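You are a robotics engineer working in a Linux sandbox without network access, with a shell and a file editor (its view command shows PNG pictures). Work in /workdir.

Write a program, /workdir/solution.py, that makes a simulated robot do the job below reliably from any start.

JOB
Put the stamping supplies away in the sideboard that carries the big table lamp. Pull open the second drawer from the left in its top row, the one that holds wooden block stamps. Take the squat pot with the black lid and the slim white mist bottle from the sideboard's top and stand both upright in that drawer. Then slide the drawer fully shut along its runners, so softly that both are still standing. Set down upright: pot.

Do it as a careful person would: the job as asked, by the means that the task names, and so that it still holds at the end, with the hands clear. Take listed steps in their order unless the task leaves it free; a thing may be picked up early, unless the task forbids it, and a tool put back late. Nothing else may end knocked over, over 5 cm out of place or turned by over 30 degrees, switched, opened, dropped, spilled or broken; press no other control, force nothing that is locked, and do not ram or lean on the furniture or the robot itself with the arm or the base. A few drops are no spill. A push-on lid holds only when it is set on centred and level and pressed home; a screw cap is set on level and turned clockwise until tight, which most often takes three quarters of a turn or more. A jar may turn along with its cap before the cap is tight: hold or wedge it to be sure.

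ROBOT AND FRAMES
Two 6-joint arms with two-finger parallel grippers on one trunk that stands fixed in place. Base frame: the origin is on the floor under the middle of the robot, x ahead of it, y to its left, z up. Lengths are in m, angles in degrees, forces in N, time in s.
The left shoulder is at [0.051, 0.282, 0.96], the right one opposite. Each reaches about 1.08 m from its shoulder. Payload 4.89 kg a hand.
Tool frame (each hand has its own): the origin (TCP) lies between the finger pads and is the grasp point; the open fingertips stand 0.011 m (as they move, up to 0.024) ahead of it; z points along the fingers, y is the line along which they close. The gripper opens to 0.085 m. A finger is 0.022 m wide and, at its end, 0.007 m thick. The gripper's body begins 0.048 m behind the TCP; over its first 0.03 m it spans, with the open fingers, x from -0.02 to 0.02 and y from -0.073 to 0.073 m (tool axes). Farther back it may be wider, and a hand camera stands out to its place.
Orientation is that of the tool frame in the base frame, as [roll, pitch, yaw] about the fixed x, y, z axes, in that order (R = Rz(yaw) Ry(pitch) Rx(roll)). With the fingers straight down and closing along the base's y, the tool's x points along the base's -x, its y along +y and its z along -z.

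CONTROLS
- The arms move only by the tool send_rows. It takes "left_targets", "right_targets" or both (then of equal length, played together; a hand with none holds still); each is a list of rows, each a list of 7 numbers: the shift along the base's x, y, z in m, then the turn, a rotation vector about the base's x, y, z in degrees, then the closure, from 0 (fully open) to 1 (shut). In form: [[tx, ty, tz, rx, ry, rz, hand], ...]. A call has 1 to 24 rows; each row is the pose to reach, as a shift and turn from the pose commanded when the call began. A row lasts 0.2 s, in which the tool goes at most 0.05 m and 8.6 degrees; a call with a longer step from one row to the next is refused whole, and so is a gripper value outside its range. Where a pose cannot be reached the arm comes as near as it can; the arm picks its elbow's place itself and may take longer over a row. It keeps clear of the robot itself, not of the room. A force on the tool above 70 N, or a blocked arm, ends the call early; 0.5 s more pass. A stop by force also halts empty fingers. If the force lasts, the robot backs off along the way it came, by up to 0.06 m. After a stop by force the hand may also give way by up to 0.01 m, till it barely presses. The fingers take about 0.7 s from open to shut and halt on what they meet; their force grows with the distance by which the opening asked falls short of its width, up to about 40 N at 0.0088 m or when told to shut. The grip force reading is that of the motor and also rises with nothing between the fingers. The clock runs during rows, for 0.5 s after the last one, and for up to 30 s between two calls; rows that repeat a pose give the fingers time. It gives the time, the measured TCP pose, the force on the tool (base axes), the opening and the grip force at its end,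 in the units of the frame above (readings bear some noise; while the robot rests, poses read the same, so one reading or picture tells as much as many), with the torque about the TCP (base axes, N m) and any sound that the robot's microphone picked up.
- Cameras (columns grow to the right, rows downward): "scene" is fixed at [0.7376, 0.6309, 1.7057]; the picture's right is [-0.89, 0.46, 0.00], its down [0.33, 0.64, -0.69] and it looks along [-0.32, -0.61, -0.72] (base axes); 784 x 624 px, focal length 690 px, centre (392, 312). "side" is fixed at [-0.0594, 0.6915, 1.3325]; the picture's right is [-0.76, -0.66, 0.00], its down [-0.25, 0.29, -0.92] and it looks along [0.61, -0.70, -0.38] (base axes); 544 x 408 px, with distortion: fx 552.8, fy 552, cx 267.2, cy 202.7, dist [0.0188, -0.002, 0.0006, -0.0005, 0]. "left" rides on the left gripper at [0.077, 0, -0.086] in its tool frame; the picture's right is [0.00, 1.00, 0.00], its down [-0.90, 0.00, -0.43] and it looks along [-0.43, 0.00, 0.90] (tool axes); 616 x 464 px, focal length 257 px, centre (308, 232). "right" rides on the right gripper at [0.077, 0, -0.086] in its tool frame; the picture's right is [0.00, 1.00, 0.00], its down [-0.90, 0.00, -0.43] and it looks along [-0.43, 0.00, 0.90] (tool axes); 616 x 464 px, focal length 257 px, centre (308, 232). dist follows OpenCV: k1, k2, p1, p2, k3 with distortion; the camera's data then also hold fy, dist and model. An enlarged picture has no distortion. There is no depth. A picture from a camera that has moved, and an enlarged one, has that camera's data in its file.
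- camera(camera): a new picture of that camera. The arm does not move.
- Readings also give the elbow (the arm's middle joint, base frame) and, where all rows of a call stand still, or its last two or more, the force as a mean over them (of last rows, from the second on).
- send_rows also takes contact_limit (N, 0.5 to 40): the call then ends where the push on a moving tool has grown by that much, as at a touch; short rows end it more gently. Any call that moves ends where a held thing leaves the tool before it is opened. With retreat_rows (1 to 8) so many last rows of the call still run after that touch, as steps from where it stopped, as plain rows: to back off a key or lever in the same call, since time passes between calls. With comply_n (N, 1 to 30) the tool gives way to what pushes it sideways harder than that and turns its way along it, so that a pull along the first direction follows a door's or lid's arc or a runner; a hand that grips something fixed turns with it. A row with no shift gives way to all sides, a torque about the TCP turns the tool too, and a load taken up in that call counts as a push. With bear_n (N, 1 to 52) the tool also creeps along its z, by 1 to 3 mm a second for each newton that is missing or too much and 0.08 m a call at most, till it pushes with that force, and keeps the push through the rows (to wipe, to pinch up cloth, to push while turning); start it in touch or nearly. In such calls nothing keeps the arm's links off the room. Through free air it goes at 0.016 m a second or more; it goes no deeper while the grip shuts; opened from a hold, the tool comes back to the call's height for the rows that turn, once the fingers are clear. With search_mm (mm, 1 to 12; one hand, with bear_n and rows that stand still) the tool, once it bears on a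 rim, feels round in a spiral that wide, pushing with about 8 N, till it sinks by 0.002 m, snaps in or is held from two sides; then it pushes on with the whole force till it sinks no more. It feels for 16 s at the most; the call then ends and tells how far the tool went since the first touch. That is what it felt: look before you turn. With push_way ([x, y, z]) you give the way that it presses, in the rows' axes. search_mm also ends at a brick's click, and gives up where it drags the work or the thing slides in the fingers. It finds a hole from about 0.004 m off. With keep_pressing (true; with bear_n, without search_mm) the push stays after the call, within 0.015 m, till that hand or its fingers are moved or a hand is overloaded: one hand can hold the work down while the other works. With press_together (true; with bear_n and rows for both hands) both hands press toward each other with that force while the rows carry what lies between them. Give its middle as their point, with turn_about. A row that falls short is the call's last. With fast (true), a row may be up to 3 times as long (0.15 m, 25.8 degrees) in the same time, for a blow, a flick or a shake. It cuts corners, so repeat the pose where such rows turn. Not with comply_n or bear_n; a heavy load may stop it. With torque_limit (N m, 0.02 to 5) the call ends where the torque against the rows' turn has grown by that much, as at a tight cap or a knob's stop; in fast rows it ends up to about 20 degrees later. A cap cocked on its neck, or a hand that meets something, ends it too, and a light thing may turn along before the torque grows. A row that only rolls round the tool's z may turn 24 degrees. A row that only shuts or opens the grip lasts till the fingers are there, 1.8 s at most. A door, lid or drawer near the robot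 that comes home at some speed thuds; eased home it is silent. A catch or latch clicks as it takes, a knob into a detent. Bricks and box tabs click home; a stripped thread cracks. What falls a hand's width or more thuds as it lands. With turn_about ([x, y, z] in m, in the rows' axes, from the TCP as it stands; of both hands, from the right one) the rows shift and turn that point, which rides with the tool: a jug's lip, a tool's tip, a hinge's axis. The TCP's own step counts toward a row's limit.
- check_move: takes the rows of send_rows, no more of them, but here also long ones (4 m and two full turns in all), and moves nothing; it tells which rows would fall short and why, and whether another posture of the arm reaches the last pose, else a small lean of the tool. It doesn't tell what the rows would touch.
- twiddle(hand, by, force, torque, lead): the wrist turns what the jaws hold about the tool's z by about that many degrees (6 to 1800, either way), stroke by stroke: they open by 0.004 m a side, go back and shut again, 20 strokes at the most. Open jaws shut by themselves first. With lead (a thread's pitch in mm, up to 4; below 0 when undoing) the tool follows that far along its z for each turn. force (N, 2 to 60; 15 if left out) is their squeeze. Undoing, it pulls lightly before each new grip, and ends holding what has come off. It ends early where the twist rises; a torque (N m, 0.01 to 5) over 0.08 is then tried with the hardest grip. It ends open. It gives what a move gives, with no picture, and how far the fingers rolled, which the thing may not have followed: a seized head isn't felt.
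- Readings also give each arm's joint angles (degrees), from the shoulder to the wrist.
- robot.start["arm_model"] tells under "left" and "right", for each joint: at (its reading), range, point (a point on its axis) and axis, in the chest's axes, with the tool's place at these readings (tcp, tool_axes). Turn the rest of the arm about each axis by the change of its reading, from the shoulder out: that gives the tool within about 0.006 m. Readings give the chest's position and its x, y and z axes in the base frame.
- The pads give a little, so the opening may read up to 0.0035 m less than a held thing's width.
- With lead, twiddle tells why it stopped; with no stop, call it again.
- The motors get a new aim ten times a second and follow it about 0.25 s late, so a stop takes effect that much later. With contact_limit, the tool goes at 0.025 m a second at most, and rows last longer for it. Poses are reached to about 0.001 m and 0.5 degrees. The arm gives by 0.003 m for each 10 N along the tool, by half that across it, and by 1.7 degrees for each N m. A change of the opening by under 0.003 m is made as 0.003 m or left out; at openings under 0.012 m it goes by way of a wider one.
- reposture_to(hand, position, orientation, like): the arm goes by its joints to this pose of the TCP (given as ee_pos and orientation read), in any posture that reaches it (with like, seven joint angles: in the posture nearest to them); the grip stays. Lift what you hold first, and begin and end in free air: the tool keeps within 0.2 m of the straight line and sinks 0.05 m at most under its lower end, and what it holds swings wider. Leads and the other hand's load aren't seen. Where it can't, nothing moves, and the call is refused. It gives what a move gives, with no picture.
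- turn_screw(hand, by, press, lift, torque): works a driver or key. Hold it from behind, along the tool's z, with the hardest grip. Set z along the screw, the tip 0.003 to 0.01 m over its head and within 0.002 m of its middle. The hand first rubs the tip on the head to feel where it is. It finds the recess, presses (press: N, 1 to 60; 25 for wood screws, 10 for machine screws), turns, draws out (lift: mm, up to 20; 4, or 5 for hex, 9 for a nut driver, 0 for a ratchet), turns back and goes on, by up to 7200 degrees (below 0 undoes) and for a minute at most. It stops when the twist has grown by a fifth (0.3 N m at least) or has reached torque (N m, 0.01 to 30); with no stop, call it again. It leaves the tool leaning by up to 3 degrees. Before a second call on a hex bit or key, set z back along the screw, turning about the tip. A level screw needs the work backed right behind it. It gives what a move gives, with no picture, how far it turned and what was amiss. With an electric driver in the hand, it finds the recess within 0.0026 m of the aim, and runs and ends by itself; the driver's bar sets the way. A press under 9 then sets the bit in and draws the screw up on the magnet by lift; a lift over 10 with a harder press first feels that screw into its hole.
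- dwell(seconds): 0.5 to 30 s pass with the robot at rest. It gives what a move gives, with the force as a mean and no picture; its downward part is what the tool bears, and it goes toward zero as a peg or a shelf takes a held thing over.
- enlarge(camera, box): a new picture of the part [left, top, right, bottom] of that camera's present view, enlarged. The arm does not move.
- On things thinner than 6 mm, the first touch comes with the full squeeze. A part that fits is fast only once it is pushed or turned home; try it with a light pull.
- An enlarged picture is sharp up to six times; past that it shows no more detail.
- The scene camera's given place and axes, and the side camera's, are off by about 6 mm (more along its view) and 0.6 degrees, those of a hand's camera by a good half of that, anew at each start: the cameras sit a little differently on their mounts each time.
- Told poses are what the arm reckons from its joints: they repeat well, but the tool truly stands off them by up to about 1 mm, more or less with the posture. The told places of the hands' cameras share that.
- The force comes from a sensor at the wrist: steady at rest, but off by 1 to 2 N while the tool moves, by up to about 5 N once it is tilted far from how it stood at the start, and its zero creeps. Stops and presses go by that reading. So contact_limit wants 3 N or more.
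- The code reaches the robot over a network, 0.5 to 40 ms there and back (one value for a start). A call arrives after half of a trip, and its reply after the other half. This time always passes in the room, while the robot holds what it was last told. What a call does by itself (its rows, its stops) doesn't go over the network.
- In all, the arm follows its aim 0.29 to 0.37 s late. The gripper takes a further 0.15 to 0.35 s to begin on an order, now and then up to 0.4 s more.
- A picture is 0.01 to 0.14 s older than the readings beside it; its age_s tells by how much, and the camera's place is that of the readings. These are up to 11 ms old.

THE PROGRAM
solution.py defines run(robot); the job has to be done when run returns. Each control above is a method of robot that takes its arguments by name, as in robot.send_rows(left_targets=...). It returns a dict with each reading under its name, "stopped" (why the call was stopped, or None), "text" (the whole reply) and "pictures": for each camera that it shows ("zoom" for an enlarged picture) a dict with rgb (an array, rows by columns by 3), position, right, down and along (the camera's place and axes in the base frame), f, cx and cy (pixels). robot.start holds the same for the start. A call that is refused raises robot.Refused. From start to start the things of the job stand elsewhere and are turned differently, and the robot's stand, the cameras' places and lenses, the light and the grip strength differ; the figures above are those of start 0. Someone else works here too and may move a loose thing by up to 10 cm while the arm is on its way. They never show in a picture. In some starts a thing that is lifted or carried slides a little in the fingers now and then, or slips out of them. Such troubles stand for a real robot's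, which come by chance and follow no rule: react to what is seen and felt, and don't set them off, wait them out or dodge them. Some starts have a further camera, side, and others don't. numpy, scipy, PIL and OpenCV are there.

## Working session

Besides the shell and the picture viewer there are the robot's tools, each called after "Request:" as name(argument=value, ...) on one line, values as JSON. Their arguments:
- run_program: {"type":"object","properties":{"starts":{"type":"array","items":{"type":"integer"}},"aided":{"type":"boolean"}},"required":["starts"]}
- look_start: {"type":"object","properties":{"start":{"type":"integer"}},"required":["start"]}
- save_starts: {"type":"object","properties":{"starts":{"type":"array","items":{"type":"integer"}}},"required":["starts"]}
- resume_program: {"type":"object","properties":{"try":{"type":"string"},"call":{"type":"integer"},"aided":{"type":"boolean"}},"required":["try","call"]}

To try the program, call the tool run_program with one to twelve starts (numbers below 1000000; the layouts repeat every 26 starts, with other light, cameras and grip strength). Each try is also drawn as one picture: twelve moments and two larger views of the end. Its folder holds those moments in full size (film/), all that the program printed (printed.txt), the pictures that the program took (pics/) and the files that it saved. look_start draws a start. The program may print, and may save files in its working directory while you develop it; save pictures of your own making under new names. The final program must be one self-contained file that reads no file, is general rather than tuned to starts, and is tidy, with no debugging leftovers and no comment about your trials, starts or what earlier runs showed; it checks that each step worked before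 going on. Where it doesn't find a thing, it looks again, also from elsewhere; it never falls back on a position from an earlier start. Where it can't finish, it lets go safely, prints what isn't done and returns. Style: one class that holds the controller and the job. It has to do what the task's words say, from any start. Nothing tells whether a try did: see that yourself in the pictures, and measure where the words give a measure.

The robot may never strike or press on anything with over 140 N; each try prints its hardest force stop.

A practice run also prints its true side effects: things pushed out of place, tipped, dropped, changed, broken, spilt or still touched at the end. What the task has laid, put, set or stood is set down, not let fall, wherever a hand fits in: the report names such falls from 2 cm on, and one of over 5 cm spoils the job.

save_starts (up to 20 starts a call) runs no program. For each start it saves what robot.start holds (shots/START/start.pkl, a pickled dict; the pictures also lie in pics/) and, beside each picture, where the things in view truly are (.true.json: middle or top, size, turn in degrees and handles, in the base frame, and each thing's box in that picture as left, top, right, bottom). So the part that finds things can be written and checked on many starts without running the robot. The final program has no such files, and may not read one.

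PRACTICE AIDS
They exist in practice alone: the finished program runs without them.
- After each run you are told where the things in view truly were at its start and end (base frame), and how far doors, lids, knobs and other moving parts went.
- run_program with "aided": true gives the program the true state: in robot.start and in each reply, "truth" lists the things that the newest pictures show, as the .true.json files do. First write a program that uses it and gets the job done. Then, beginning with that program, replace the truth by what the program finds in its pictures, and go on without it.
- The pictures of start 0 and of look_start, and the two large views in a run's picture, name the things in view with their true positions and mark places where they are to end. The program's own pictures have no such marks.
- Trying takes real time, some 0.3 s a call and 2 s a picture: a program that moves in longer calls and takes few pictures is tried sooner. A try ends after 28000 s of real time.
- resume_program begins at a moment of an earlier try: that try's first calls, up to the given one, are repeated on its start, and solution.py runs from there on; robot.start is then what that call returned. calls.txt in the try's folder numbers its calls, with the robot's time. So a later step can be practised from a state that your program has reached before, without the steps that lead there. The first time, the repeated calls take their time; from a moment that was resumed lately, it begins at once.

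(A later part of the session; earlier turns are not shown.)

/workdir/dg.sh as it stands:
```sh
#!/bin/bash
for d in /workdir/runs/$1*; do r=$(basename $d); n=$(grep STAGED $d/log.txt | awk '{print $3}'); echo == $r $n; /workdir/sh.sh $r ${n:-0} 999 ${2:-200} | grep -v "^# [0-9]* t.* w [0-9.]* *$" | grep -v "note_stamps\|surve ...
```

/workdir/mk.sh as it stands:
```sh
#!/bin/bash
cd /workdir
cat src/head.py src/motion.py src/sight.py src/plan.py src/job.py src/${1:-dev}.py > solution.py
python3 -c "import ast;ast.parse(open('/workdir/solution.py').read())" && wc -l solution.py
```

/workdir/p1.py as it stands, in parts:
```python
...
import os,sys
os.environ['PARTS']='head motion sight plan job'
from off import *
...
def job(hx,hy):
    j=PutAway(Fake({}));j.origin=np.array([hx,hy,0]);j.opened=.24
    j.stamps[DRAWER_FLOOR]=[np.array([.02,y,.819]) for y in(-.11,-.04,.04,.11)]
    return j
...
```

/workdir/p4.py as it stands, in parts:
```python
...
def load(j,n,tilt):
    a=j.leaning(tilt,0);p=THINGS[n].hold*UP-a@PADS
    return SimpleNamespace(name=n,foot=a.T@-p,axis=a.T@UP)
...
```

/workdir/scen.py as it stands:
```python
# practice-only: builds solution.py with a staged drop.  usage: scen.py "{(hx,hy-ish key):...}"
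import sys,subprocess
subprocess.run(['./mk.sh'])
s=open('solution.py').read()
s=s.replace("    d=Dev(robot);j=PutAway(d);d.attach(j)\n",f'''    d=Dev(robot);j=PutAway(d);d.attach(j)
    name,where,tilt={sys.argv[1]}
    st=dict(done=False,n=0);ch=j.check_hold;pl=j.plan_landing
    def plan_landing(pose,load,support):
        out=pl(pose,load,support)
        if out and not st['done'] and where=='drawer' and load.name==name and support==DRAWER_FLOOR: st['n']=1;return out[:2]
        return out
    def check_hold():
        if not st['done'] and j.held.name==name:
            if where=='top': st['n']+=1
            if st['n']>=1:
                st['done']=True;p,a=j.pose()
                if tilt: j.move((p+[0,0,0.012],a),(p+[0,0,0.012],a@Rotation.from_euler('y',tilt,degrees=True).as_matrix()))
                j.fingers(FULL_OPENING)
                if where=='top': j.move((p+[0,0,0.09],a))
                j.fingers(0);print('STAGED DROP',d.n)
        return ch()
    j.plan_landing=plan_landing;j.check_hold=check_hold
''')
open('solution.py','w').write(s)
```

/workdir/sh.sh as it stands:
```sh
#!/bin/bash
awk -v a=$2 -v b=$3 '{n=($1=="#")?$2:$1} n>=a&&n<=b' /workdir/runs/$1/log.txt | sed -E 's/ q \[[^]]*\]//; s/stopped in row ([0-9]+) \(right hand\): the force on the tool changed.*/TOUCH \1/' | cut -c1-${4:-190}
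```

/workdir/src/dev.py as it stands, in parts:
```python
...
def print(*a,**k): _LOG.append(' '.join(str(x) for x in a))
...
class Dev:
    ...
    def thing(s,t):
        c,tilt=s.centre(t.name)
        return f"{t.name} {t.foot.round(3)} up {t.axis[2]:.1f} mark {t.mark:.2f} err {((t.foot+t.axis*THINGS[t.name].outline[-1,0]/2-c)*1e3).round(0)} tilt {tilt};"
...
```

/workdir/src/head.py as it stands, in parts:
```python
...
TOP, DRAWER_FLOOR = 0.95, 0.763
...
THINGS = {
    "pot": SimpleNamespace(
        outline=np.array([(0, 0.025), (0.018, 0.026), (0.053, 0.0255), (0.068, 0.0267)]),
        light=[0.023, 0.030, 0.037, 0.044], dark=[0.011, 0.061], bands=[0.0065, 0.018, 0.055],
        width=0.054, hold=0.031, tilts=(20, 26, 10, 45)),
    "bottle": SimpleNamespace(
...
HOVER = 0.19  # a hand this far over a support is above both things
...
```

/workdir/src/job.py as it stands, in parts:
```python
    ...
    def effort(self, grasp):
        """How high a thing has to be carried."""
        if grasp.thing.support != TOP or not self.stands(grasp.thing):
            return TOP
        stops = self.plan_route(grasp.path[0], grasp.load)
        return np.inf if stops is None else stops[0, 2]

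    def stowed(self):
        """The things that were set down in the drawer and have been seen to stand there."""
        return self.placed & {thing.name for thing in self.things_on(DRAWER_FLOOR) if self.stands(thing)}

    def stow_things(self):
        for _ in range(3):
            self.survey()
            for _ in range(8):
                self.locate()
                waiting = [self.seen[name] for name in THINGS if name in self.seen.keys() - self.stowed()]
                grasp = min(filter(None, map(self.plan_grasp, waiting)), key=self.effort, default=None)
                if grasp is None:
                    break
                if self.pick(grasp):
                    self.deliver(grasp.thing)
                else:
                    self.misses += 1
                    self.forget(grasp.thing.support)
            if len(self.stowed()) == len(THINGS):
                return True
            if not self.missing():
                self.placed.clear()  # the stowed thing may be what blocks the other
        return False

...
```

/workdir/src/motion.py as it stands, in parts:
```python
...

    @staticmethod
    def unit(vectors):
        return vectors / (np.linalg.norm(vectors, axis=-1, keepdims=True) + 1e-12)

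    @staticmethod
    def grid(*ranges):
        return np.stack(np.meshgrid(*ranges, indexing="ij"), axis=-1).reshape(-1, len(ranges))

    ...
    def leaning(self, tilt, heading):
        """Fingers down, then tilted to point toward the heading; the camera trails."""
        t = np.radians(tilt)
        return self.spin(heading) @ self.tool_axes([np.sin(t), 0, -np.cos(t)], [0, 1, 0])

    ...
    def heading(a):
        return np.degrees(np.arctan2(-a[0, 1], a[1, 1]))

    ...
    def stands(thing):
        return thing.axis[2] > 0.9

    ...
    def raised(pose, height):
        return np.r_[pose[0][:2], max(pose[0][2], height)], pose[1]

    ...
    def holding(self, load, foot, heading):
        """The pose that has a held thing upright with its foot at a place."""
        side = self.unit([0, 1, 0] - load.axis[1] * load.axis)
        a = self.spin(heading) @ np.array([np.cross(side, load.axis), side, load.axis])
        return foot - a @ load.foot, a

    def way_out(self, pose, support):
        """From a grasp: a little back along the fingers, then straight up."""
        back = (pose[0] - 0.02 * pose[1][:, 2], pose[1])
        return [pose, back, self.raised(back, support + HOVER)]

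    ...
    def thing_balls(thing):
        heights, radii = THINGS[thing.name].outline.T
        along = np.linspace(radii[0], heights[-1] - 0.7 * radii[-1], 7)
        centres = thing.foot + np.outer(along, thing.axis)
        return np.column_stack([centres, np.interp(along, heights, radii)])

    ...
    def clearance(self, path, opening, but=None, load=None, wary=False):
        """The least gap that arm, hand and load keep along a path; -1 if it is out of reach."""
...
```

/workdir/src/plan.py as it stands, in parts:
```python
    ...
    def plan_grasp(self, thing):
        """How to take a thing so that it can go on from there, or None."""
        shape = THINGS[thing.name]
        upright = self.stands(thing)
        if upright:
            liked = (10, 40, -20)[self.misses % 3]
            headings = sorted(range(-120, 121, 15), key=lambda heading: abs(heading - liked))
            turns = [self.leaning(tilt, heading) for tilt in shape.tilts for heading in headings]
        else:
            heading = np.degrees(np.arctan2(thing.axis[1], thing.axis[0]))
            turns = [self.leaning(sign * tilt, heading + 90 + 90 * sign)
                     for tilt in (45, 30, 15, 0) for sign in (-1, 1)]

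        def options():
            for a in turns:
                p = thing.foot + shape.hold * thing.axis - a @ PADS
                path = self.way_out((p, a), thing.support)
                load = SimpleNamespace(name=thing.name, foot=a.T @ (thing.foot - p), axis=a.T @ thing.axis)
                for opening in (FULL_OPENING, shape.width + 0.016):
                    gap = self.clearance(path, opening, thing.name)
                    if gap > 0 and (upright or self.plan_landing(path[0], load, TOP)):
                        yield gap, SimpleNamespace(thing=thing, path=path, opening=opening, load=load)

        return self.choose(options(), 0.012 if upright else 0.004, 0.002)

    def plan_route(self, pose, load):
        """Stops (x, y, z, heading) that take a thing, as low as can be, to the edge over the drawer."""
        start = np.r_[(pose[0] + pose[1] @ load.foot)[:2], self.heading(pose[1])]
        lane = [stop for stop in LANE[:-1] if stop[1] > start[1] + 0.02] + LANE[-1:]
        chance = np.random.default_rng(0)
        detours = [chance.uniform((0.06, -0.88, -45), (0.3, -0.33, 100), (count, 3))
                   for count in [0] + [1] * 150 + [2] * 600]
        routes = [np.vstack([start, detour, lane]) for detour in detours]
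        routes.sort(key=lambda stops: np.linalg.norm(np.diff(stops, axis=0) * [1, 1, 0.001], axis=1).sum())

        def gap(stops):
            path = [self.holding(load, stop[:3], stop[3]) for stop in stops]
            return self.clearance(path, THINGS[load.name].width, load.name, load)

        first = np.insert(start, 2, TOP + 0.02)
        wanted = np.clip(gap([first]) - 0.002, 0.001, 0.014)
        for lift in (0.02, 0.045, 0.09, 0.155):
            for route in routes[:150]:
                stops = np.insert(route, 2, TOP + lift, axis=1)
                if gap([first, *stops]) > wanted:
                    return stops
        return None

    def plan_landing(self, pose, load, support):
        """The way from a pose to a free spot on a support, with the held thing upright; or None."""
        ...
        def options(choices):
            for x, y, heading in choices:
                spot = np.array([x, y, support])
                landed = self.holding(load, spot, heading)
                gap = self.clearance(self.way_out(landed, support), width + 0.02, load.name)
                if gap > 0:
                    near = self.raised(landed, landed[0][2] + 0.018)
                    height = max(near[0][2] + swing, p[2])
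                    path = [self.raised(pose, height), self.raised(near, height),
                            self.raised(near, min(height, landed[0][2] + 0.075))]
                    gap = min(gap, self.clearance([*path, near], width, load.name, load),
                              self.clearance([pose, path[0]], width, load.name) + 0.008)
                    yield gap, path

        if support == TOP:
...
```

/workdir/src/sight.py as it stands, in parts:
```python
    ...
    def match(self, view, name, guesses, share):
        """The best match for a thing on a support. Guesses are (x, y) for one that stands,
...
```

```bash
cd /workdir && ./dg.sh 015 190 30; python3 chk.py 015 | cut -c1-200
```

```text
== 015_start29 86
 86 carry False 
 86 bring False 
 88 let_go False 
 89 recognise pot [-0.093 0.101 0.763] up 1.0 mark 0.96 err [1. 3. 0.] tilt 0; bottle [ 0.181 -0.662 0.97 ] up 0.0 mark 0.95 err [ 4. 2. -1.] tilt 89; 
 89 plan_grasp bottle heading 35 tilt 15 open 0.085 
 103 pick True 
 103 plan_landing [ 0.1 -0.61 1.025] 15 
 106 bring True 
 111 let_go True 
 112 recognise pot [-0.093 0.101 0.763] up 1.0 mark 0.96 err [1. 3. 0.] tilt 0; 
 116 recognise pot [-0.093 0.101 0.763] up 1.0 mark 0.96 err [1. 3. 0.] tilt 0; bottle [ 0.103 -0.609 0.95 ] up 1.0 mark 0.91 err [ 3. 1. -0.] tilt 0; 
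 116 plan_grasp bottle heading 15 tilt 32 open 0.085 
 127 pick True 
 135 carry False 
 140 let_go True 
 141 recognise pot [-0.093 0.101 0.763] up 1.0 mark 0.96 err [1. 3. 0.] tilt 0; bottle [ 0.072 -0.339 0.95 ] up 1.0 mark 0.94 err [ 3. 0. -0.] tilt 0; 
 141 plan_grasp bottle heading 15 tilt 32 open 0.085 
 153 pick True 
 159 carry True 
 159 plan_landing [-0.105 0.025 0.838] 105 
 161 bring True 
 166 let_go True 
 170 recognise bottle [-0.103 0.026 0.763] up 1.0 mark 0.90 err [1. 1. 1.] tilt 0; pot [-0.093 0.101 0.763] up 1.0 mark 0.97 err [1. 2. 0.] tilt 0; 
 170 stow_things True 
 175 gauge_drawer True 0.2397 0.92 
 186 gauge_drawer True 0.0001 0.89 
 187 shut_drawer True 
== 015_start43 82
 82 carry False 
 82 bring False 
 84 let_go False 
 85 recognise pot [-0.094 0.102 0.763] up 1.0 mark 0.94 err [-0. -0. 0.] tilt 0; bottle [ 0.229 -0.865 0.95 ] up 1.0 mark 0.69 err [-22. 28. 7.] tilt 46; 
 85 plan_grasp bottle heading -45 tilt 32 open 0.085 
 95 track None bottle [ 0.235 -0.873 0.95 ] up 1.0 mark 0.72 err [-17. 19. 7.] tilt 46; 
 97 pick False 
 98 recognise pot [-0.094 0.102 0.763] up 1.0 mark 0.94 err [-0. -0. 0.] tilt 0; bottle [ 0.228 -0.867 0.95 ] up 1.0 mark 0.80 err [-23. 25. 7.] tilt 46; 
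 98 plan_grasp bottle heading -45 tilt 32 open 0.085 
 107 track None bottle [ 0.235 -0.874 0.95 ] up 1.0 mark 0.70 err [-17. 18. 7.] tilt 46; 
 109 pick False 
 110 recognise pot [-0.094 0.102 0.763] up 1.0 mark 0.94 err [-0. -0. 0.] tilt 0; bottle [ 0.228 -0.868 0.95 ] up 1.0 mark 0.80 err [-23. 25. 7.] tilt 46; 
 110 plan_grasp bottle heading -45 tilt 32 open 0.085 
 121 pick True 
 121 carry False 
 126 let_go True 
 127 recognise pot [-0.094 0.102 0.763] up 1.0 mark 0.94 err [-0. -0. 0.] tilt 0; bottle [ 0.228 -0.867 0.95 ] up 1.0 mark 0.78 err [-23. 26. 6.] tilt 45; 
 127 plan_grasp bottle heading -45 tilt 32 open 0.085 
 137 track None bottle [ 0.234 -0.874 0.95 ] up 1.0 mark 0.70 err [-17. 18. 6.] tilt 45; 
 139 pick False 
 140 recognise pot [-0.094 0.102 0.763] up 1.0 mark 0.94 err [-0. -0. 0.] tilt 0; bottle [ 0.229 -0.868 0.95 ] up 1.0 mark 0.79 err [-23. 24. 6.] tilt 45; 
 140 plan_grasp bottle heading -45 tilt 32 open 0.085 
 151 pick True 
 151 carry False 
 156 let_go True 
 157 recognise pot [-0.094 0.102 0.763] up 1.0 mark 0.94 err [-0. -0. 0.] tilt 0; bottle [ 0.228 -0.867 0.95 ] up 1.0 mark 0.79 err [-24. 26. 6.] tilt 45; 
 157 plan_grasp bottle heading -45 tilt 32 open 0.085 
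 167 track None bottle [ 0.235 -0.875 0.95 ] up 1.0 mark 0.70 err [-16. 18. 6.] tilt 45; 
 169 pick False 
 172 recognise pot [-0.094 0.102 0.763] up 1.0 mark 0.94 err [-0. -0. 0.] tilt 0; bottle [ 0.249 -0.895 0.95 ] up 1.0 mark 0.65 err [-2. -2. 6.] tilt 45; 
015_start29: minmark 0.71 maxerr 5.0 stamps 2 shut ['0.2400', '0.2397', '0.0001']
      86 carry False
      86 bring False
      88 let_go False
      135 see_hold None len 0.083 tilt 0 true [ 8.  0. 21.] 0 err [ 0. -0.  0.] mark 0.87
      135 carry False
      MOVED ink mist bottle between 79 and 89 by [ 0.038  0.024 -0.046] tilt 89 tcp dist 0.19 ['stow_things']
015_start43: minmark 0.46 maxerr 36.0 stamps 2 shut ['0.2399']
      82 carry False
      82 bring False
      84 let_go False
      95 track None bottle [ 0.235 -0.873  0.95 ] up 1.0 mark 0.72 err [-17.  19.   7.] tilt 46;
      97 pick False
      107 track None bottle [ 0.235 -0.874  0.95 ] up 1.0 mark 0.70 err [-17.  18.   7.] tilt 46;
      109 pick False
      121 plan_route None cpu 2.0
      121 carry False
      123 see_hold None len 0.065 tilt 0 true [-17.  -1.  22.] 45 err [-15.  16.   6.] mark 0.48
      137 track None bottle [ 0.234 -0.874  0.95 ] up 1.0 mark 0.70 err [-17.  18.   6.] tilt 45;
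      139 pick False
      151 plan_route None cpu 2.0
      151 carry False
      153 see_hold None len 0.065 tilt 0 true [-17.  -1.  22.] 45 err [-14.  16.   5.] mark 0.48
      167 track None bottle [ 0.235 -0.875  0.95 ] up 1.0 mark 0.70 err [-16.  18.   6.] tilt 45;
      169 pick False
      175 plan_route None cpu 2.0
      178 track None bottle [ 0.237 -0.849  0.95 ] up 1.0 mark 0.57 err [-15.  43.   6.] tilt 45;
      180 pick False
      184 plan_route None cpu 1.9
      187 track None bottle [ 0.235 -0.848  0.95 ] up 1.0 mark 0.53 err [-16.  45.   6.] tilt 45;
      189 pick False
      193 plan_route None cpu 1.9
      196 track None bottle [ 0.236 -0.849  0.95 ] up 1.0 mark 0.57 err [-16.  44.   6.] tilt 45;
      198 pick False
      202 plan_route None cpu 1.9
      205 track None bottle [ 0.236 -0.851  0.95 ] up 1.0 mark 0.53 err [-15.  42.   6.] tilt 45;
      207 pick False
      211 plan_route None cpu 2.1
      214 track None bottle [ 0.235 -0.846  0.95 ] up 1.0 mark 0.54 err [-16.  46.   6.] tilt 45;
      216 pick False
      220 plan_route None cpu 2.1
      223 track None bottle [ 0.235 -0.848  0.95 ] up 1.0 mark 0.56 err [-16.  44.   6.] tilt 45;
      225 pick False
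      229 plan_route None cpu 2.0
      234 track None bottle [ 0.224 -0.857  0.95 ] up 1.0 mark 0.48 err [-27.  36.   6.] tilt 45;
      236 pick False
      240 plan_route None cpu 2.1
      243 track None bottle [ 0.235 -0.848  0.95 ] up 1.0 mark 0.55 err [-16.  45.   6.] tilt 45;
      245 pick False
      251 plan_route None cpu 2.2
      254 track None bottle [ 0.235 -0.848  0.95 ] up 1.0 mark 0.57 err [-16.  45.   6.] tilt 45;
      256 pick False
      260 plan_route None cpu 2.1
      263 track None bottle [ 0.236 -0.848  0.95 ] up 1.0 mark 0.55 err [-16.  45.   6.] tilt 45;
      265 pick False
      269 plan_route None cpu 2.3
      272 track None bottle [ 0.235 -0.848  0.95 ] up 1.0 mark 0.57 err [-16.  44.   6.] tilt 45;
      274 pick False
      278 plan_route None cpu 2.1
      281 track None bottle [ 0.235 -0.848  0.95 ] up 1.0 mark 0.56 err [-16.  44.   6.] tilt 45;
      283 pick False
      287 plan_route None cpu 2.1
      290 track None bottle [ 0.235 -0.847  0.95 ] up 1.0 mark 0.57 err [-16.  45.   6.] tilt 45;
      292 pick False
      296 plan_route None cpu 2.2
      299 track None bottle [ 0.235 -0.848  0.95 ] up 1.0 mark 0.54 err [-16.  45.   6.] tilt 45;
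      301 pick False
      305 plan_route None cpu 2.1
      308 track None bottle [ 0.235 -0.848  0.95 ] up 1.0 mark 0.53 err [-16.  45.   6.] tilt 45;
      310 pick False
      314 plan_route None cpu 2.1
      317 track None bottle [ 0.236 -0.851  0.95 ] up 1.0 mark 0.57 err [-15.  42.   6.] tilt 45;
      319 pick False
      Not done: stand the pot and the bottle in the drawer; shut the drawer
      MOVED ink mist bottle between 75 and 85 by [ 0.022 -0.022 -0.006] tilt 46 tcp dist 0.14 ['stow_things']
```

```bash
cd /workdir && sed -i 's/            for _ in range(8):/            for _ in range(6):/' src/job.py && python3 scen.py "'bottle','drawer',8"
```

```text
1033 solution.py
```

Request:
run_program(starts=[46,36], aided=true)

```text
start 46: the program ran to its end; ended at 431 s after 357 calls; force stops 0; side effects: mister tipped; mister was dropped, not set down; ink mist bottle was let fall 25 cm into its place; picture: runs/016_start46/film.png
truly, at the start (base frame, m): lamp sideboard second upper drawer middle [0.71, 0.232, 0.813], slid to 0.0 (shut 0.0, open 0.26); primer pot middle [0.637, -0.607, 0.984], turned 72.0 degrees; ink mist bottle middle [0.7, -0.365, 1.017], turned 116.0 degrees; table lamp middle [0.79, 0.205, 1.162], turned -90.0 degrees; table lamp switch middle [0.789, 0.08, 1.01], turned to -12.0 degrees (shut -12.0, open 12.0); table lamp cord middle [0.77, 0.398, 0.964]
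truly, at the end (base frame, m): lamp sideboard second upper drawer middle [0.47, 0.232, 0.813], slid to 0.2401 (shut 0.0, open 0.26); primer pot middle [0.616, -0.064, 0.984], turned 122.0 degrees; lamp sideboard second upper drawer top [0.51, 0.232, 0.763], turned -90.0 degrees; ink mist bottle middle [0.519, 0.151, 0.784], turned -154.0 degrees; table lamp switch middle [0.789, 0.08, 1.01], turned to -12.0 degrees (shut -12.0, open 12.0); table lamp middle [0.79, 0.205, 1.162], turned -90.0 degrees; lamp sideboard third upper drawer middle [0.71, -0.13, 0.813], slid to 0.0 (shut 0.0, open 0.26); flower block stamp middle [0.58, 0.125, 0.805], turned -90.0 degrees; fern block stamp middle [0.58, 0.19, 0.805], turned -90.0 degrees; flower block stamp middle [0.88, -0.346, 0.964], turned -90.0 degrees; flower block stamp middle [0.579, 0.194, 0.777], turned -90.0 degrees
truly, parts that move: lamp sideboard second upper drawer slides from 0 (shut) to 260 (open) mm: 0 at the start, 0 to 240.1 on the way, 240.1 at the end; table lamp switch turns from -12 (shut) to 12 (open) degrees: -12 at the start, -12 to -12 on the way, -12 at the end; lamp sideboard second lower drawer slides from 0 (shut) to 260 (open) mm: 0 at the start, 0 to 0 on the way, 0 at the end; lamp sideboard third upper drawer slides from 0 (shut) to 260 (open) mm: 0 at the start, 0 to 0 on the way, 0 at the end; lamp sideboard first upper drawer slides from 0 (shut) to 260 (open) mm: 0 at the start, 0 to 0 on the way, 0 at the end; digit 1 key slides from 0 (shut) to 9 (open) mm: -0 at the start, -0 to -0 on the way, -0 at the end; letter q key slides from 0 (shut) to 9 (open) mm: -0 at the start, -0 to -0 on the way, -0 at the end; letter a key slides from 0 (shut) to 9 (open) mm: -0 at the start, -0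 to -0 on the way, -0 at the end
Not done: stand the pot and the bottle in the drawer; shut the drawer

start 36: the program ran to its end; ended at 435 s after 364 calls; force stops 0; side effects: mister tipped; mister was dropped, not set down; ink mist bottle was let fall 25 cm into its place; picture: runs/016_start36/film.png
truly, at the start (base frame, m): lamp sideboard second upper drawer middle [0.71, 0.332, 0.813], slid to 0.0 (shut 0.0, open 0.26); primer pot middle [0.799, -0.245, 0.984], turned 158.0 degrees; ink mist bottle middle [0.724, -0.124, 1.017], turned -94.0 degrees; table lamp middle [0.79, 0.305, 1.162], turned -90.0 degrees
truly, at the end (base frame, m): lamp sideboard second upper drawer middle [0.47, 0.332, 0.813], slid to 0.2403 (shut 0.0, open 0.26); primer pot middle [0.624, 0.016, 0.984], turned 117.0 degrees; lamp sideboard second upper drawer top [0.51, 0.332, 0.763], turned -90.0 degrees; ink mist bottle middle [0.515, 0.311, 0.784], turned -154.0 degrees; table lamp switch middle [0.789, 0.179, 1.01], turned to -12.0 degrees (shut -12.0, open 12.0); flower block stamp middle [0.88, -0.096, 0.964], turned -90.0 degrees; lamp sideboard third upper drawer middle [0.71, -0.031, 0.813], slid to 0.0 (shut 0.0, open 0.26); table lamp middle [0.79, 0.305, 1.162], turned -90.0 degrees; flower block stamp middle [0.88, -0.196, 0.964], turned -90.0 degrees; flower block stamp middle [0.581, 0.225, 0.805], turned -90.0 degrees; fern block stamp middle [0.58, 0.29, 0.805], turned -90.0 degrees
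truly, parts that move: lamp sideboard second upper drawer slides from 0 (shut) to 260 (open) mm: 0 at the start, 0 to 240.3 on the way, 240.3 at the end; table lamp switch turns from -12 (shut) to 12 (open) degrees: -12 at the start, -12 to -12 on the way, -12 at the end; lamp sideboard second lower drawer slides from 0 (shut) to 260 (open) mm: 0 at the start, 0 to 0 on the way, 0 at the end; lamp sideboard third upper drawer slides from 0 (shut) to 260 (open) mm: 0 at the start, 0 to 0 on the way, 0 at the end; lamp sideboard first upper drawer slides from 0 (shut) to 260 (open) mm: 0 at the start, 0 to 0 on the way, 0 at the end; digit 1 key slides from 0 (shut) to 9 (open) mm: -0 at the start, -0 to -0 on the way, -0 at the end; letter q key slides from 0 (shut) to 9 (open) mm: -0 at the start, -0 to -0 on the way, -0 at the end; letter a key slides from 0 (shut) to 9 (open) mm: -0 at the start, -0 to -0 on the way, -0 at the end
Not done: stand the pot and the bottle in the drawer; shut the drawer
```

```bash
cd /workdir && ./dg.sh 016 190 26
```

```text
== 016_start36 105
 105 bring False 
 107 let_go False 
 111 recognise bottle [-0.072 0.039 0.783] up 0.0 mark 0.98 err [ 0. -1. -1.] tilt 89; pot [-0.095 0.071 0.763] up 1.0 mark 0.97 err [ 1. -1. 0.] tilt 0; 
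 111 plan_grasp None 
 114 recognise bottle [-0.072 0.039 0.783] up 0.0 mark 0.98 err [ 0. -1. -1.] tilt 89; pot [-0.095 0.071 0.763] up 1.0 mark 0.97 err [ 1. -1. 0.] tilt 0; 
 117 plan_grasp pot heading 90 tilt 20 open 0.085 
 117 plan_grasp None 
 131 pick True 
 131 plan_landing [ 0.06 -0.31 0.968] 70 
 134 bring True 
 139 let_go True 
 140 recognise bottle [-0.072 0.039 0.783] up 0.0 mark 0.98 err [ 0. -1. -1.] tilt 89; pot [ 0.061 -0.31 0.95 ] up 1.0 mark 0.88 err [ 0. -2. 0.] tilt 0; 
 140 plan_grasp pot heading 45 tilt 20 open 0.085 
 140 plan_grasp None 
 154 pick True 
 159 let_go True 
 160 recognise bottle [-0.072 0.039 0.783] up 0.0 mark 0.98 err [ 0. -1. -1.] tilt 89; pot [ 0.061 -0.31 0.95 ] up 1.0 mark 0.90 err [-0. -2. 0.] tilt 0; 
 160 plan_grasp pot heading 45 tilt 20 open 0.085 
 160 plan_grasp None 
 174 pick True 
 179 let_go True 
 180 recognise bottle [-0.072 0.039 0.783] up 0.0 mark 0.98 err [ 0. -1. -1.] tilt 89; pot [ 0.062 -0.311 0.95 ] up 1.0 mark 0.90 err [-1. -1. 0.] tilt 0; 
 180 plan_grasp pot heading 45 tilt 20 open 0.085 
 180 plan_grasp None 
 194 pick True 
 199 let_go True 
== 016_start46 98
 98 bring False 
 100 let_go False 
 104 recognise bottle [-0.075 -0.016 0.783] up 0.0 mark 0.97 err [-4. 6. -1.] tilt 89; pot [-0.108 0.105 0.763] up 1.0 mark 0.94 err [-4. 6. 0.] tilt 0; 
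 104 plan_grasp None 
 107 recognise bottle [-0.075 -0.016 0.783] up 0.0 mark 0.97 err [-4. 6. -1.] tilt 89; pot [-0.108 0.105 0.763] up 1.0 mark 0.94 err [-4. 6. 0.] tilt 0; 
 110 plan_grasp pot heading 105 tilt 20 open 0.085 
 110 plan_grasp None 
 124 pick True 
 124 plan_landing [ 0.06 -0.31 0.968] 65 
 127 bring True 
 132 let_go True 
 133 recognise bottle [-0.075 -0.016 0.783] up 0.0 mark 0.97 err [-4. 6. -1.] tilt 89; pot [ 0.058 -0.307 0.95 ] up 1.0 mark 0.90 err [-4. 3. 0.] tilt 0; 
 133 plan_grasp pot heading 15 tilt 20 open 0.085 
 133 plan_grasp None 
 147 pick True 
 152 let_go True 
 153 recognise bottle [-0.075 -0.016 0.783] up 0.0 mark 0.97 err [-4. 6. -1.] tilt 89; pot [ 0.059 -0.304 0.95 ] up 1.0 mark 0.91 err [-1. 3. 0.] tilt 0; 
 153 plan_grasp pot heading 15 tilt 20 open 0.085 
 153 plan_grasp None 
 167 pick True 
 172 let_go True 
 173 recognise bottle [-0.075 -0.016 0.783] up 0.0 mark 0.97 err [-4. 6. -1.] tilt 89; pot [ 0.06 -0.304 0.95 ] up 1.0 mark 0.91 err [-1. 4. 0.] tilt 0; 
 173 plan_grasp pot heading 15 tilt 20 open 0.085 
 173 plan_grasp None 
 187 pick True 
 192 let_go True 
```

```bash
cd /workdir && python3 - <<'EOF'
def sub(f,a,b):
    s=open(f).read();assert s.count(a)==1,(f,a,s.count(a));open(f,'w').write(s.replace(a,b))
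H,M,S,P,J=[f'src/{n}.py' for n in 'head motion sight plan job'.split()]
sub(J,'''    def stow_things(self):
''','''    def next_grasp(self):
        """The easiest grasp on a thing not yet stowed; what has fallen into the drawer comes first."""
        waiting = [self.seen[name] for name in THINGS if name in self.seen.keys() - self.stowed()]
        inside = [thing for thing in waiting if thing.support == DRAWER_FLOOR]
        return min(filter(None, map(self.plan_grasp, inside or waiting)), key=self.effort, default=None)

    def stow_things(self):
''')
sub(J,'''                waiting = [self.seen[name] for name in THINGS if name in self.seen.keys() - self.stowed()]
                grasp = min(filter(None, map(self.plan_grasp, waiting)), key=self.effort, default=None)
                if grasp is None:
''','''                grasp = self.next_grasp()
                if grasp is None:
''')
sub(P,'''            turns = [self.leaning(sign * tilt, heading + 90 + 90 * sign)
                     for tilt in (45, 30, 15, 0) for sign in (-1, 1)]
''','''            rolls = Rotation.from_rotvec(np.outer([0, 12, -12, 24, -24], thing.axis), degrees=True)
            turns = [roll @ self.leaning(sign * tilt, heading + 90 + 90 * sign)
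                     for roll in rolls.as_matrix() for tilt in (45, 30, 15, 0) for sign in (-1, 1)]
''')
EOF
cat > p6.py <<'EOF'
import sys;A=sys.argv[1:];sys.argv=['','0','0']
from p1 import *
def lying(n,x,y,d,s):
    ax=np.array([np.cos(d),np.sin(d),0]);h,r=THINGS[n].outline.T
    return SimpleNamespace(name=n,foot=np.array([x,y,s+r[0]])-h[-1]/2*ax,axis=ax,support=s)
if __name__=='__main__':
  rng=np.random.default_rng(1);res=[]
  for k in range(int(A[1])):
    n=A[0];j=job(*[(.508,.232),(.558,.282),(.608,.282),(.558,.332)][k%4]);j.stamps[DRAWER_FLOOR]=[np.array([.022,y,.819]) for y in(-.11,.04,.11)]
    while 1:
        t=lying(n,rng.uniform(-.17,-.03),rng.uniform(-.1,.12),rng.uniform(0,6.28),DRAWER_FLOOR);B=j.thing_balls(t)
        if (B[:,0]-B[:,3]).min()>-.187 and (B[:,0]+B[:,3]).max()<-.005 and (abs(B[:,1])+B[:,3]).max()<.152: break
    j.seen={n:t};t0=time.time();g=j.plan_grasp(t);c=t.foot+THINGS[n].hold*t.axis
    res.append((c[0],c[1],np.degrees(np.arctan2(t.axis[1],t.axis[0])),g is not None,time.time()-t0))
  res=np.array(res);print(n,'ok',res[:,3].mean(),'cpu max',res[:,4].max().round(1));print(res[res[:,3]==0][:,:3].round(2).tolist()[:25])
EOF
(timeout 550 python3 p6.py bottle 60 & timeout 550 python3 p6.py pot 60; wait)
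cat > p7.py <<'EOF'
import sys;sys.argv=['','0','0']
from p1 import *
from p4l import load
for hx,hy in((.508,.232),(.508,.282),(.558,.232),(.558,.282),(.558,.332),(.608,.282),(.508,.332),(.608,.332)):
    out=[]
    for n,t in(('pot',20),('pot',22),('pot',24),('pot',26),('bottle',32)):
        j=job(hx+.002,hy+.002);l=load(j,n,t)
        L=j.plan_landing(j.holding(l,np.array([.065,-.1,.97]),20),l,DRAWER_FLOOR)
        if not L: out.append('None');continue
        f=L[-1][0]+L[-1][1]@l.foot;f[2]=DRAWER_FLOOR;h=j.heading(L[-1][1])
        out.append(f"{n[0]}{t} {f[0]:.3f},{f[1]:.3f} h{h:.0f} {j.clearance(j.way_out(j.holding(l,f,h),DRAWER_FLOOR),THINGS[n].width+.02):.3f}")
    print(hx,hy,' | '.join(out))
EOF
sed -n '1,5p' p4.py > p4l.py; python3 p7.py
```

```text
pot ok 0.6333333333333333 cpu max 2.2
[[-0.12, 0.07, 109.09], [-0.14, -0.04, -90.01], [-0.1, -0.07, -135.66], [-0.15, 0.08, -114.14], [-0.05, 0.09, 169.8], [-0.13, -0.1, -127.66], [-0.14, 0.04, -70.33], [-0.05, 0.1, -122.39], [-0.05, -0.08, -62.98], [-0.15, -0.02, 113.97], [-0.05, 0.04, -68.45], [-0.12, 0.02, 70.63], [-0.16, -0.04, -85.41], [-0.15, -0.06, 102.12], [-0.06, 0.01, 53.63], [-0.03, -0.01, 106.23], [-0.05, -0.07, -96.04], [-0.14, -0.02, 83.44], [-0.04, -0.1, 109.21], [-0.12, 0.07, 9.53], [-0.13, 0.07, 90.41], [-0.15, 0.01, 51.81]]
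bottle ok 0.5166666666666667 cpu max 3.5
[[-0.12, 0.07, 109.09], [-0.14, -0.04, -90.01], [-0.1, -0.07, -135.66], [-0.15, 0.08, -114.14], [-0.14, 0.04, -70.33], [-0.14, 0.07, 76.16], [-0.06, -0.08, -62.98], [-0.15, -0.02, 113.97], [-0.05, 0.04, -68.45], [-0.12, 0.02, 70.63], [-0.03, -0.05, 92.43], [-0.16, -0.04, -85.41], [-0.11, 0.05, 164.05], [-0.15, -0.06, 102.12], [-0.03, 0.07, -75.34], [-0.1, 0.07, 106.15], [-0.06, 0.01, 53.63], [-0.05, -0.07, -96.04], [-0.14, -0.02, 83.44], [-0.12, 0.04, 137.08], [-0.12, 0.07, 9.53], [-0.13, 0.07, 90.41], [-0.11, 0.05, 56.26], [-0.12, -0.1, 29.45], [-0.08, 0.05, 58.92]]
0.508 0.232 p20 -0.105,0.100 h105 0.019 | p22 -0.105,0.100 h105 0.016 | p24 -0.105,0.100 h98 0.016 | p26 -0.105,0.100 h98 0.011 | b32 -0.105,0.100 h98 0.021
0.508 0.282 p20 -0.095,0.100 h90 0.018 | p22 -0.105,0.100 h98 0.015 | p24 -0.105,0.100 h98 0.011 | p26 -0.105,0.085 h98 0.009 | b32 -0.095,0.100 h90 0.016
0.558 0.232 p20 -0.105,0.100 h105 0.019 | p22 -0.105,0.100 h105 0.020 | p24 -0.105,0.100 h105 0.020 | p26 -0.105,0.100 h105 0.016 | b32 -0.105,0.100 h105 0.023
0.558 0.282 p20 -0.105,0.100 h105 0.019 | p22 -0.105,0.100 h105 0.018 | p24 -0.105,0.100 h98 0.016 | p26 -0.105,0.100 h98 0.011 | b32 -0.105,0.100 h98 0.021
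0.558 0.332 p20 -0.095,0.100 h90 0.020 | p22 -0.105,0.100 h98 0.016 | p24 -0.105,0.100 h98 0.013 | p26 -0.105,0.100 h98 0.009 | b32 -0.105,0.100 h98 0.016
0.608 0.282 p20 -0.105,0.100 h105 0.019 | p22 -0.105,0.100 h105 0.020 | p24 -0.105,0.100 h105 0.020 | p26 -0.105,0.100 h105 0.016 | b32 -0.105,0.100 h105 0.023
0.508 0.332 p20 -0.105,0.100 h98 0.014 | p22 -0.105,0.100 h90 0.012 | p24 -0.105,0.100 h90 0.009 | None | b32 -0.105,0.100 h90 0.013
0.608 0.332 p20 -0.095,0.070 h90 0.022 | p22 -0.105,0.085 h90 0.012 | p24 -0.105,0.100 h90 0.008 | p26 -0.105,0.085 h105 0.012 | b32 -0.105,0.100 h98 0.021
```

```bash
cd /workdir && grep -m4 "plan_grasp\|plan_landing" runs/016_start36/log.txt; grep -m3 plan_route runs/016_start36/log.txt; cat > ev.py <<'EOF'
import re,glob,sys,numpy as np
tot=0
for pat in sys.argv[1:]:
 for d in sorted(glob.glob(f'/workdir/runs/{pat}*')):
  t=0;prev=None;k=0;pos=None
  for l in open(d+'/log.txt'):
    s=l.strip()
    m=re.match(r'# \d+ t (\S+) r \d+ \[(.*?)\].* w (\S+)',s)
    if m: t=float(m[1]);pos=m[2];w=m[3]
    if re.match(r'\d+ pick True',s): t0=t;k+=1;prev=None;tot+=1;tp=t
    m=re.match(r'(\d+) see_hold (\w+) len (\S+) tilt (\S+) true \[(.*?)\] (\S+) err',s)
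    if m and 'nan' not in m[5] and k:
        v=np.array(m[5].split(),float)
        if prev is None: prev=np.array([0,0,5.]) if float(w)>.047 else np.array([-3,0,6.])
        if np.linalg.norm(v-prev)>5: print(d.split('/')[-1],'lift',k,'w',w,f'slid {np.linalg.norm(v-prev):.0f} mm between {tp-t0:.1f} and {t-t0:.1f} s','tcp',np.array(pos.split(),float).round(2))
        prev=v;tp=t
print(tot,'lifts')
EOF
python3 ev.py 009 010 011 012 013 015_start29 016
```

```text
  31 plan_grasp pot heading 15 tilt 20 open 0.085 
  31 plan_grasp bottle heading 15 tilt 32 open 0.085 
  41 plan_grasp pot heading 120 tilt 20 open 0.085 
  41 plan_grasp bottle heading -0 tilt 32 open 0.085 
  31 plan_route [[0.239, -0.578, 0.97, 15.0], [0.07, -0.477, 0.97, 44.084], [0.07, -0.34, 0.97, 10.0], [0.065, -0.1, 0.97, 20.0]] 
  31 plan_route [[0.167, -0.457, 0.97, 15.0], [0.07, -0.34, 0.97, 10.0], [0.065, -0.1, 0.97, 20.0]] 
  41 plan_route [[0.217, -0.483, 0.97, 120.0], [0.146, -0.566, 0.97, 1.671], [0.07, -0.34, 0.97, 10.0], [0.065, -0.1, 0.97, 20.0]] 
009_start0 lift 2 w 0.0392 slid 6 mm between 0.0 and 1.5 s tcp [ 0.12 -0.74  1.04]
010_start14 lift 2 w 0.0397 slid 16 mm between 20.4 and 23.4 s tcp [-0.02 -0.04  1.04]
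010_start2 lift 2 w 0.0399 slid 5 mm between 0.0 and 1.5 s tcp [ 0.07 -0.84  1.04]
010_start23 lift 2 w 0.04 slid 6 mm between 0.0 and 1.5 s tcp [ 0.19 -0.58  1.04]
010_start23 lift 2 w 0.04 slid 6 mm between 8.5 and 11.2 s tcp [ 0.06 -0.22  1.04]
010_start4 lift 2 w 0.0396 slid 6 mm between 0.0 and 1.5 s tcp [ 0.2  -0.55  1.04]
010_start5 lift 2 w 0.0396 slid 6 mm between 0.0 and 1.6 s tcp [ 0.32 -0.78  1.04]
010_start9 lift 2 w 0.0395 slid 6 mm between 0.0 and 1.6 s tcp [ 0.19 -0.36  1.04]
011_start11 lift 1 w 0.0399 slid 7 mm between 17.0 and 49.6 s tcp [ 0.27 -0.75  1.02]
011_start11 lift 2 w 0.0399 slid 6 mm between 0.0 and 1.6 s tcp [ 0.27 -0.75  1.04]
011_start12 lift 1 w 0.0535 slid 20 mm between 0.0 and 1.5 s tcp [ 0.07 -0.64  1.01]
011_start12 lift 1 w 0.0524 slid 20 mm between 3.4 and 26.2 s tcp [ 0.07 -0.64  0.99]
011_start6 lift 2 w 0.0396 slid 22 mm between 1.5 and 3.8 s tcp [ 0.31 -0.62  1.04]
011_start6 lift 2 w 0.0396 slid 22 mm between 5.9 and 26.4 s tcp [ 0.31 -0.62  1.02]
011_start7 lift 8 w 0.0396 slid 8 mm between 5.2 and 26.6 s tcp [ 0.06 -0.11  1.02]
011_start7 lift 10 w 0.0391 slid 6 mm between 5.5 and 57.1 s tcp [ 0.06 -0.1   1.02]
011_start8 lift 1 w 0.0512 slid 21 mm between 1.5 and 4.5 s tcp [ 0.19 -0.49  1.01]
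011_start8 lift 1 w 0.0536 slid 20 mm between 6.4 and 28.6 s tcp [ 0.2  -0.49  0.99]
011_start8 lift 2 w 0.0512 slid 20 mm between 1.5 and 4.7 s tcp [ 0.13 -0.41  1.01]
011_start8 lift 2 w 0.0541 slid 22 mm between 6.6 and 31.4 s tcp [ 0.14 -0.41  0.99]
011_start8 lift 3 w 0.0395 slid 7 mm between 14.8 and 44.0 s tcp [ 0.18 -0.71  1.02]
012_start24 lift 2 w 0.0396 slid 5 mm between 11.8 and 17.2 s tcp [-0.11  0.02  0.91]
015_start29 lift 4 w 0.0395 slid 18 mm between 6.2 and 8.6 s tcp [ 0.07 -0.34  1.04]
111 lifts
```

```bash
cd /workdir && python3 - <<'EOF'
def sub(f,a,b):
    s=open(f).read();assert s.count(a)==1,(f,a,s.count(a));open(f,'w').write(s.replace(a,b))
H,M,S,P,J=[f'src/{n}.py' for n in 'head motion sight plan job'.split()]
sub(P,"[0, 12, -12, 24, -24]","[0, 12, -12, 24, -24, 36, -36]")
sub(P,"shape.width + 0.016","shape.width + 0.012")
sub(P,'''                    path = [self.raised(pose, height), self.raised(near, height),
                            self.raised(near, min(height, landed[0][2] + 0.075))]
''','''                    path = [self.raised(pose, height), self.raised(near, height),
                            self.raised(near, min(height, landed[0][2] + 0.075))]
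                    if support == TOP and p[2] < TOP:  # the arm reaches that high only further right
                        path[:1] = [self.raised(pose, DRAWER_FLOOR + HOVER),
                                    (np.array([p[0], min(p[1], -0.08), height]), a)]
''')
sub(H,"tilts=(20, 26, 10, 45)","tilts=(22, 26, 10, 45)")
EOF
(timeout 550 python3 p6.py bottle 60 & timeout 550 python3 p6.py pot 60; wait); ./sh.sh 016_start36 31 75 170 | grep -v "^# [0-9]* t.* w [0-9.]* *$" | sed -E 's/ +/ /g' | head -30
```

```text
pot ok 0.7166666666666667 cpu max 3.2
[[-0.12, 0.07, 109.09], [-0.1, -0.07, -135.66], [-0.15, 0.08, -114.14], [-0.13, -0.1, -127.66], [-0.05, 0.1, -122.39], [-0.05, -0.08, -62.98], [-0.15, -0.02, 113.97], [-0.05, 0.04, -68.45], [-0.16, -0.04, -85.41], [-0.15, -0.06, 102.12], [-0.03, -0.01, 106.23], [-0.14, -0.02, 83.44], [-0.04, -0.1, 109.21], [-0.12, 0.07, 9.53], [-0.11, 0.08, -142.26], [-0.13, 0.07, 90.41], [-0.15, 0.01, 51.81]]
bottle ok 0.65 cpu max 5.4
[[-0.14, -0.04, -90.01], [-0.1, -0.07, -135.66], [-0.15, 0.08, -114.14], [-0.14, 0.04, -70.33], [-0.14, 0.07, 76.16], [-0.06, -0.08, -62.98], [-0.15, -0.02, 113.97], [-0.03, -0.05, 92.43], [-0.16, -0.04, -85.41], [-0.15, -0.06, 102.12], [-0.03, 0.07, -75.34], [-0.14, -0.02, 83.44], [-0.12, 0.01, 6.02], [-0.12, 0.07, 9.53], [-0.11, 0.08, -142.26], [-0.13, 0.07, 90.41], [-0.12, -0.1, 29.45], [-0.07, -0.09, 59.8], [-0.12, -0.08, -129.71], [-0.14, 0.07, 99.97], [-0.04, 0.01, 109.27]]
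 31 recognise bottle [ 0.167 -0.457 0.95 ] up 1.0 mark 0.93 err [ 1. -1. 1.] tilt 0; pot [ 0.239 -0.578 0.95 ] up 1.0 mark 0.84 err [-3. -2. 0.] tilt 0; 
 31 note_stamps [[0.32, -0.43, 0.98], [0.32, -0.53, 0.98]] 
 31 survey None 
 31 plan_grasp pot heading 15 tilt 20 open 0.085 
 31 plan_route [[0.239, -0.578, 0.97, 15.0], [0.07, -0.477, 0.97, 44.084], [0.07, -0.34, 0.97, 10.0], [0.065, -0.1, 0.97, 20.0]] 
 31 plan_grasp bottle heading 15 tilt 32 open 0.085 
 31 plan_route [[0.167, -0.457, 0.97, 15.0], [0.07, -0.34, 0.97, 10.0], [0.065, -0.1, 0.97, 20.0]] 
 34 track [0.002 0.0006 0. ] pot [ 0.241 -0.578 0.95 ] up 1.0 mark 0.89 err [-0. -1. 0.] tilt 0; 
 36 track [0.0021 0.0009 0. ] pot [ 0.242 -0.577 0.95 ] up 1.0 mark 0.91 err [ 0. -1. 0.] tilt 0; 
 38 track None pot [ 0.238 -0.527 0.95 ] up 1.0 mark 0.01 err [ 22. -44. 0.] tilt 0; 
 40 pick False 
 41 recognise bottle [ 0.167 -0.454 0.95 ] up 1.0 mark 0.93 err [1. 1. 1.] tilt 0; pot [ 0.217 -0.483 0.95 ] up 1.0 mark 0.90 err [ 1. -1. 0.] tilt 0; 
 41 plan_grasp pot heading 120 tilt 20 open 0.085 
 41 plan_route [[0.217, -0.483, 0.97, 120.0], [0.146, -0.566, 0.97, 1.671], [0.07, -0.34, 0.97, 10.0], [0.065, -0.1, 0.97, 20.0]] 
 41 plan_grasp bottle heading -0 tilt 32 open 0.085 
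 41 plan_route [[0.167, -0.454, 0.97, -0.0], [0.07, -0.34, 0.97, 10.0], [0.065, -0.1, 0.97, 20.0]] 
 44 track [ 0.0006 -0.0012 0. ] pot [ 0.217 -0.483 0.95 ] up 1.0 mark 0.73 err [ 0. -1. 0.] tilt 0; 
 46 track [ 0.0006 -0.0013 0. ] pot [ 0.216 -0.483 0.95 ] up 1.0 mark 0.71 err [-1. -1. 0.] tilt 0; 
 48 track [ 0.0005 -0.0013 0. ] pot [ 0.216 -0.483 0.95 ] up 1.0 mark 0.74 err [-0. -0. 0.] tilt 0; 
 50 track [ 0.0003 -0.0011 0. ] pot [ 0.215 -0.481 0.95 ] up 1.0 mark 0.69 err [-1. 2. 0.] tilt 0; 
 52 track [ 0.0008 -0.001 0. ] pot [ 0.216 -0.481 0.95 ] up 1.0 mark 0.67 err [-0. 1. 0.] tilt 0; 
 54 pick True 
 54 plan_route [[0.218, -0.484, 1.04, 120.1], [0.271, -0.433, 1.04, 51.844], [0.07, -0.34, 1.04, 10.0], [0.065, -0.1, 1.04, 20.0]] 
 56 see_hold None len 0.030 tilt 0 true [-2. -0. 5.] 0 err [ 0. -1. 0.] mark 0.71 
 58 see_hold None len 0.030 tilt 0 true [-3. 0. 5.] 1 err [ 0. -2. 0.] mark 0.76 
 60 see_hold None len 0.030 tilt 0 true [-3. -0. 5.] 0 err [-1. -1. 0.] mark 0.78 
 62 see_hold None len 0.029 tilt 0 true [-3. 1. 6.] 0 err [-2. -2. 2.] mark 0.78 
 64 see_hold None len 0.030 tilt 0 true [-3. 0. 5.] 0 err [-1. -1. 1.] mark 0.79 
 66 see_hold None len 0.029 tilt 0 true [-2. 0. 6.] 0 err [-1. -1. 2.] mark 0.79 
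 68 see_hold None len 0.030 tilt 0 true [-2. 1. 6.] 0 err [-1. -1. 1.] mark 0.78 
```

```bash
cd /workdir && python3 - <<'EOF'
def sub(f,a,b):
    s=open(f).read();assert s.count(a)==1,(f,a,s.count(a));open(f,'w').write(s.replace(a,b))
H,M,S,P,J=[f'src/{n}.py' for n in 'head motion sight plan job'.split()]
sub(P,'''        routes = [np.vstack([start, detour, lane]) for detour in detours]
        routes.sort(key=lambda stops: np.linalg.norm(np.diff(stops, axis=0) * [1, 1, 0.001], axis=1).sum())
''','''        routes = sorted((np.vstack([start, detour, lane]) for detour in detours), key=self.length)
''')
sub(P,'''    def plan_route(''','''    @staticmethod
    def length(stops):
        """The length of a route; the last column is the heading, and a degree counts as a millimetre."""
        steps = np.diff(stops, axis=0)
        return np.hypot(np.hypot(steps[:, 0], steps[:, 1]), 0.001 * steps[:, -1]).sum()

    def plan_route(''')
sub(J,'''        """How high a thing has to be carried."""
        if grasp.thing.support != TOP or not self.stands(grasp.thing):
            return TOP
        stops = self.plan_route(grasp.path[0], grasp.load)
        return np.inf if stops is None else stops[0, 2]
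''','''        """How far and, above all, how high a thing has to be carried."""
        if grasp.thing.support != TOP or not self.stands(grasp.thing):
            return 0.0
        stops = self.plan_route(grasp.path[0], grasp.load)
        return np.inf if stops is None else self.length(stops) + 20 * (stops[0, 2] - TOP)
''')
EOF
./mk.sh; (python3 p1.py 4 150 > v/p1a.txt & python3 p1.py 5 150 > v/p1b.txt; wait); cat v/p1a.txt v/p1b.txt > v/p1.txt; grep -c . v/p1.txt; grep NO v/p1.txt; grep -o "\(pot\|bottle\) [^|]* lgap [0-9.]*" v/p1.txt | sed -E 's/ +/ /g; s/ h[-0-9].*->//' | awk '{g=$NF; $NF=""; n[$0]++; if(!($0 in m)||g<m[$0])m[$0]=g} END{for(k in n)print n[k],k,m[k]}' | sort -rn | head -24; grep -o "lift [0-9.]* n[0-9]" v/p1.txt | sort | uniq -c; python3 scen.py "'bottle','drawer',8"
```

```text
1047 solution.py
300
[0.61 0.32] [[0.36, -0.36], [0.06, -0.68]] pot NOLAND 0.1s
[0.61 0.28] [[0.37, -0.41], [0.33, -0.67]] pot NOLAND 0.2s
[0.61 0.33] [[0.34, -0.41], [0.18, -0.77]] pot NOLAND 0.1s
144 pot [-0.105 0.025] 105 lgap  0.016
119 bottle [-0.105 0.025] 105 lgap  0.017
73 bottle [-0.105 0.1 ] 105 lgap  0.017
58 pot [-0.105 0.1 ] 105 lgap  0.016
48 bottle [-0.105 0.1 ] 98 lgap  0.015
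37 pot [-0.095 0.1 ] 90 lgap  0.017
30 pot [-0.105 0.1 ] 98 lgap  0.011
24 bottle [-0.095 0.1 ] 90 lgap  0.014
13 bottle [-0.105 0.025] 98 lgap  0.018
11 pot [-0.095 0.025] 90 lgap  0.017
11 bottle [-0.105 0.1 ] 90 lgap  0.013
5 pot [-0.105 0.1 ] 90 lgap  0.012
5 bottle [-0.13 0.1 ] 120 lgap  0.014
3 pot [-0.115 0.025] 105 lgap  0.010
3 pot [-0.095 0.085] 90 lgap  0.017
3 bottle [-0.115 0.025] 105 lgap  0.012
2 pot [-0.115 0.025] 112 lgap  0.013
2 pot [-0.095 0.1 ] 98 lgap  0.019
1 pot [-0.115 0.1 ] 112 lgap  0.015
1 pot [-0.115 0.025] 98 lgap  0.009
1 bottle [-0.115 0.025] 112 lgap  0.015
    579 lift 0.02 n3
     15 lift 0.02 n4
1047 solution.py
```

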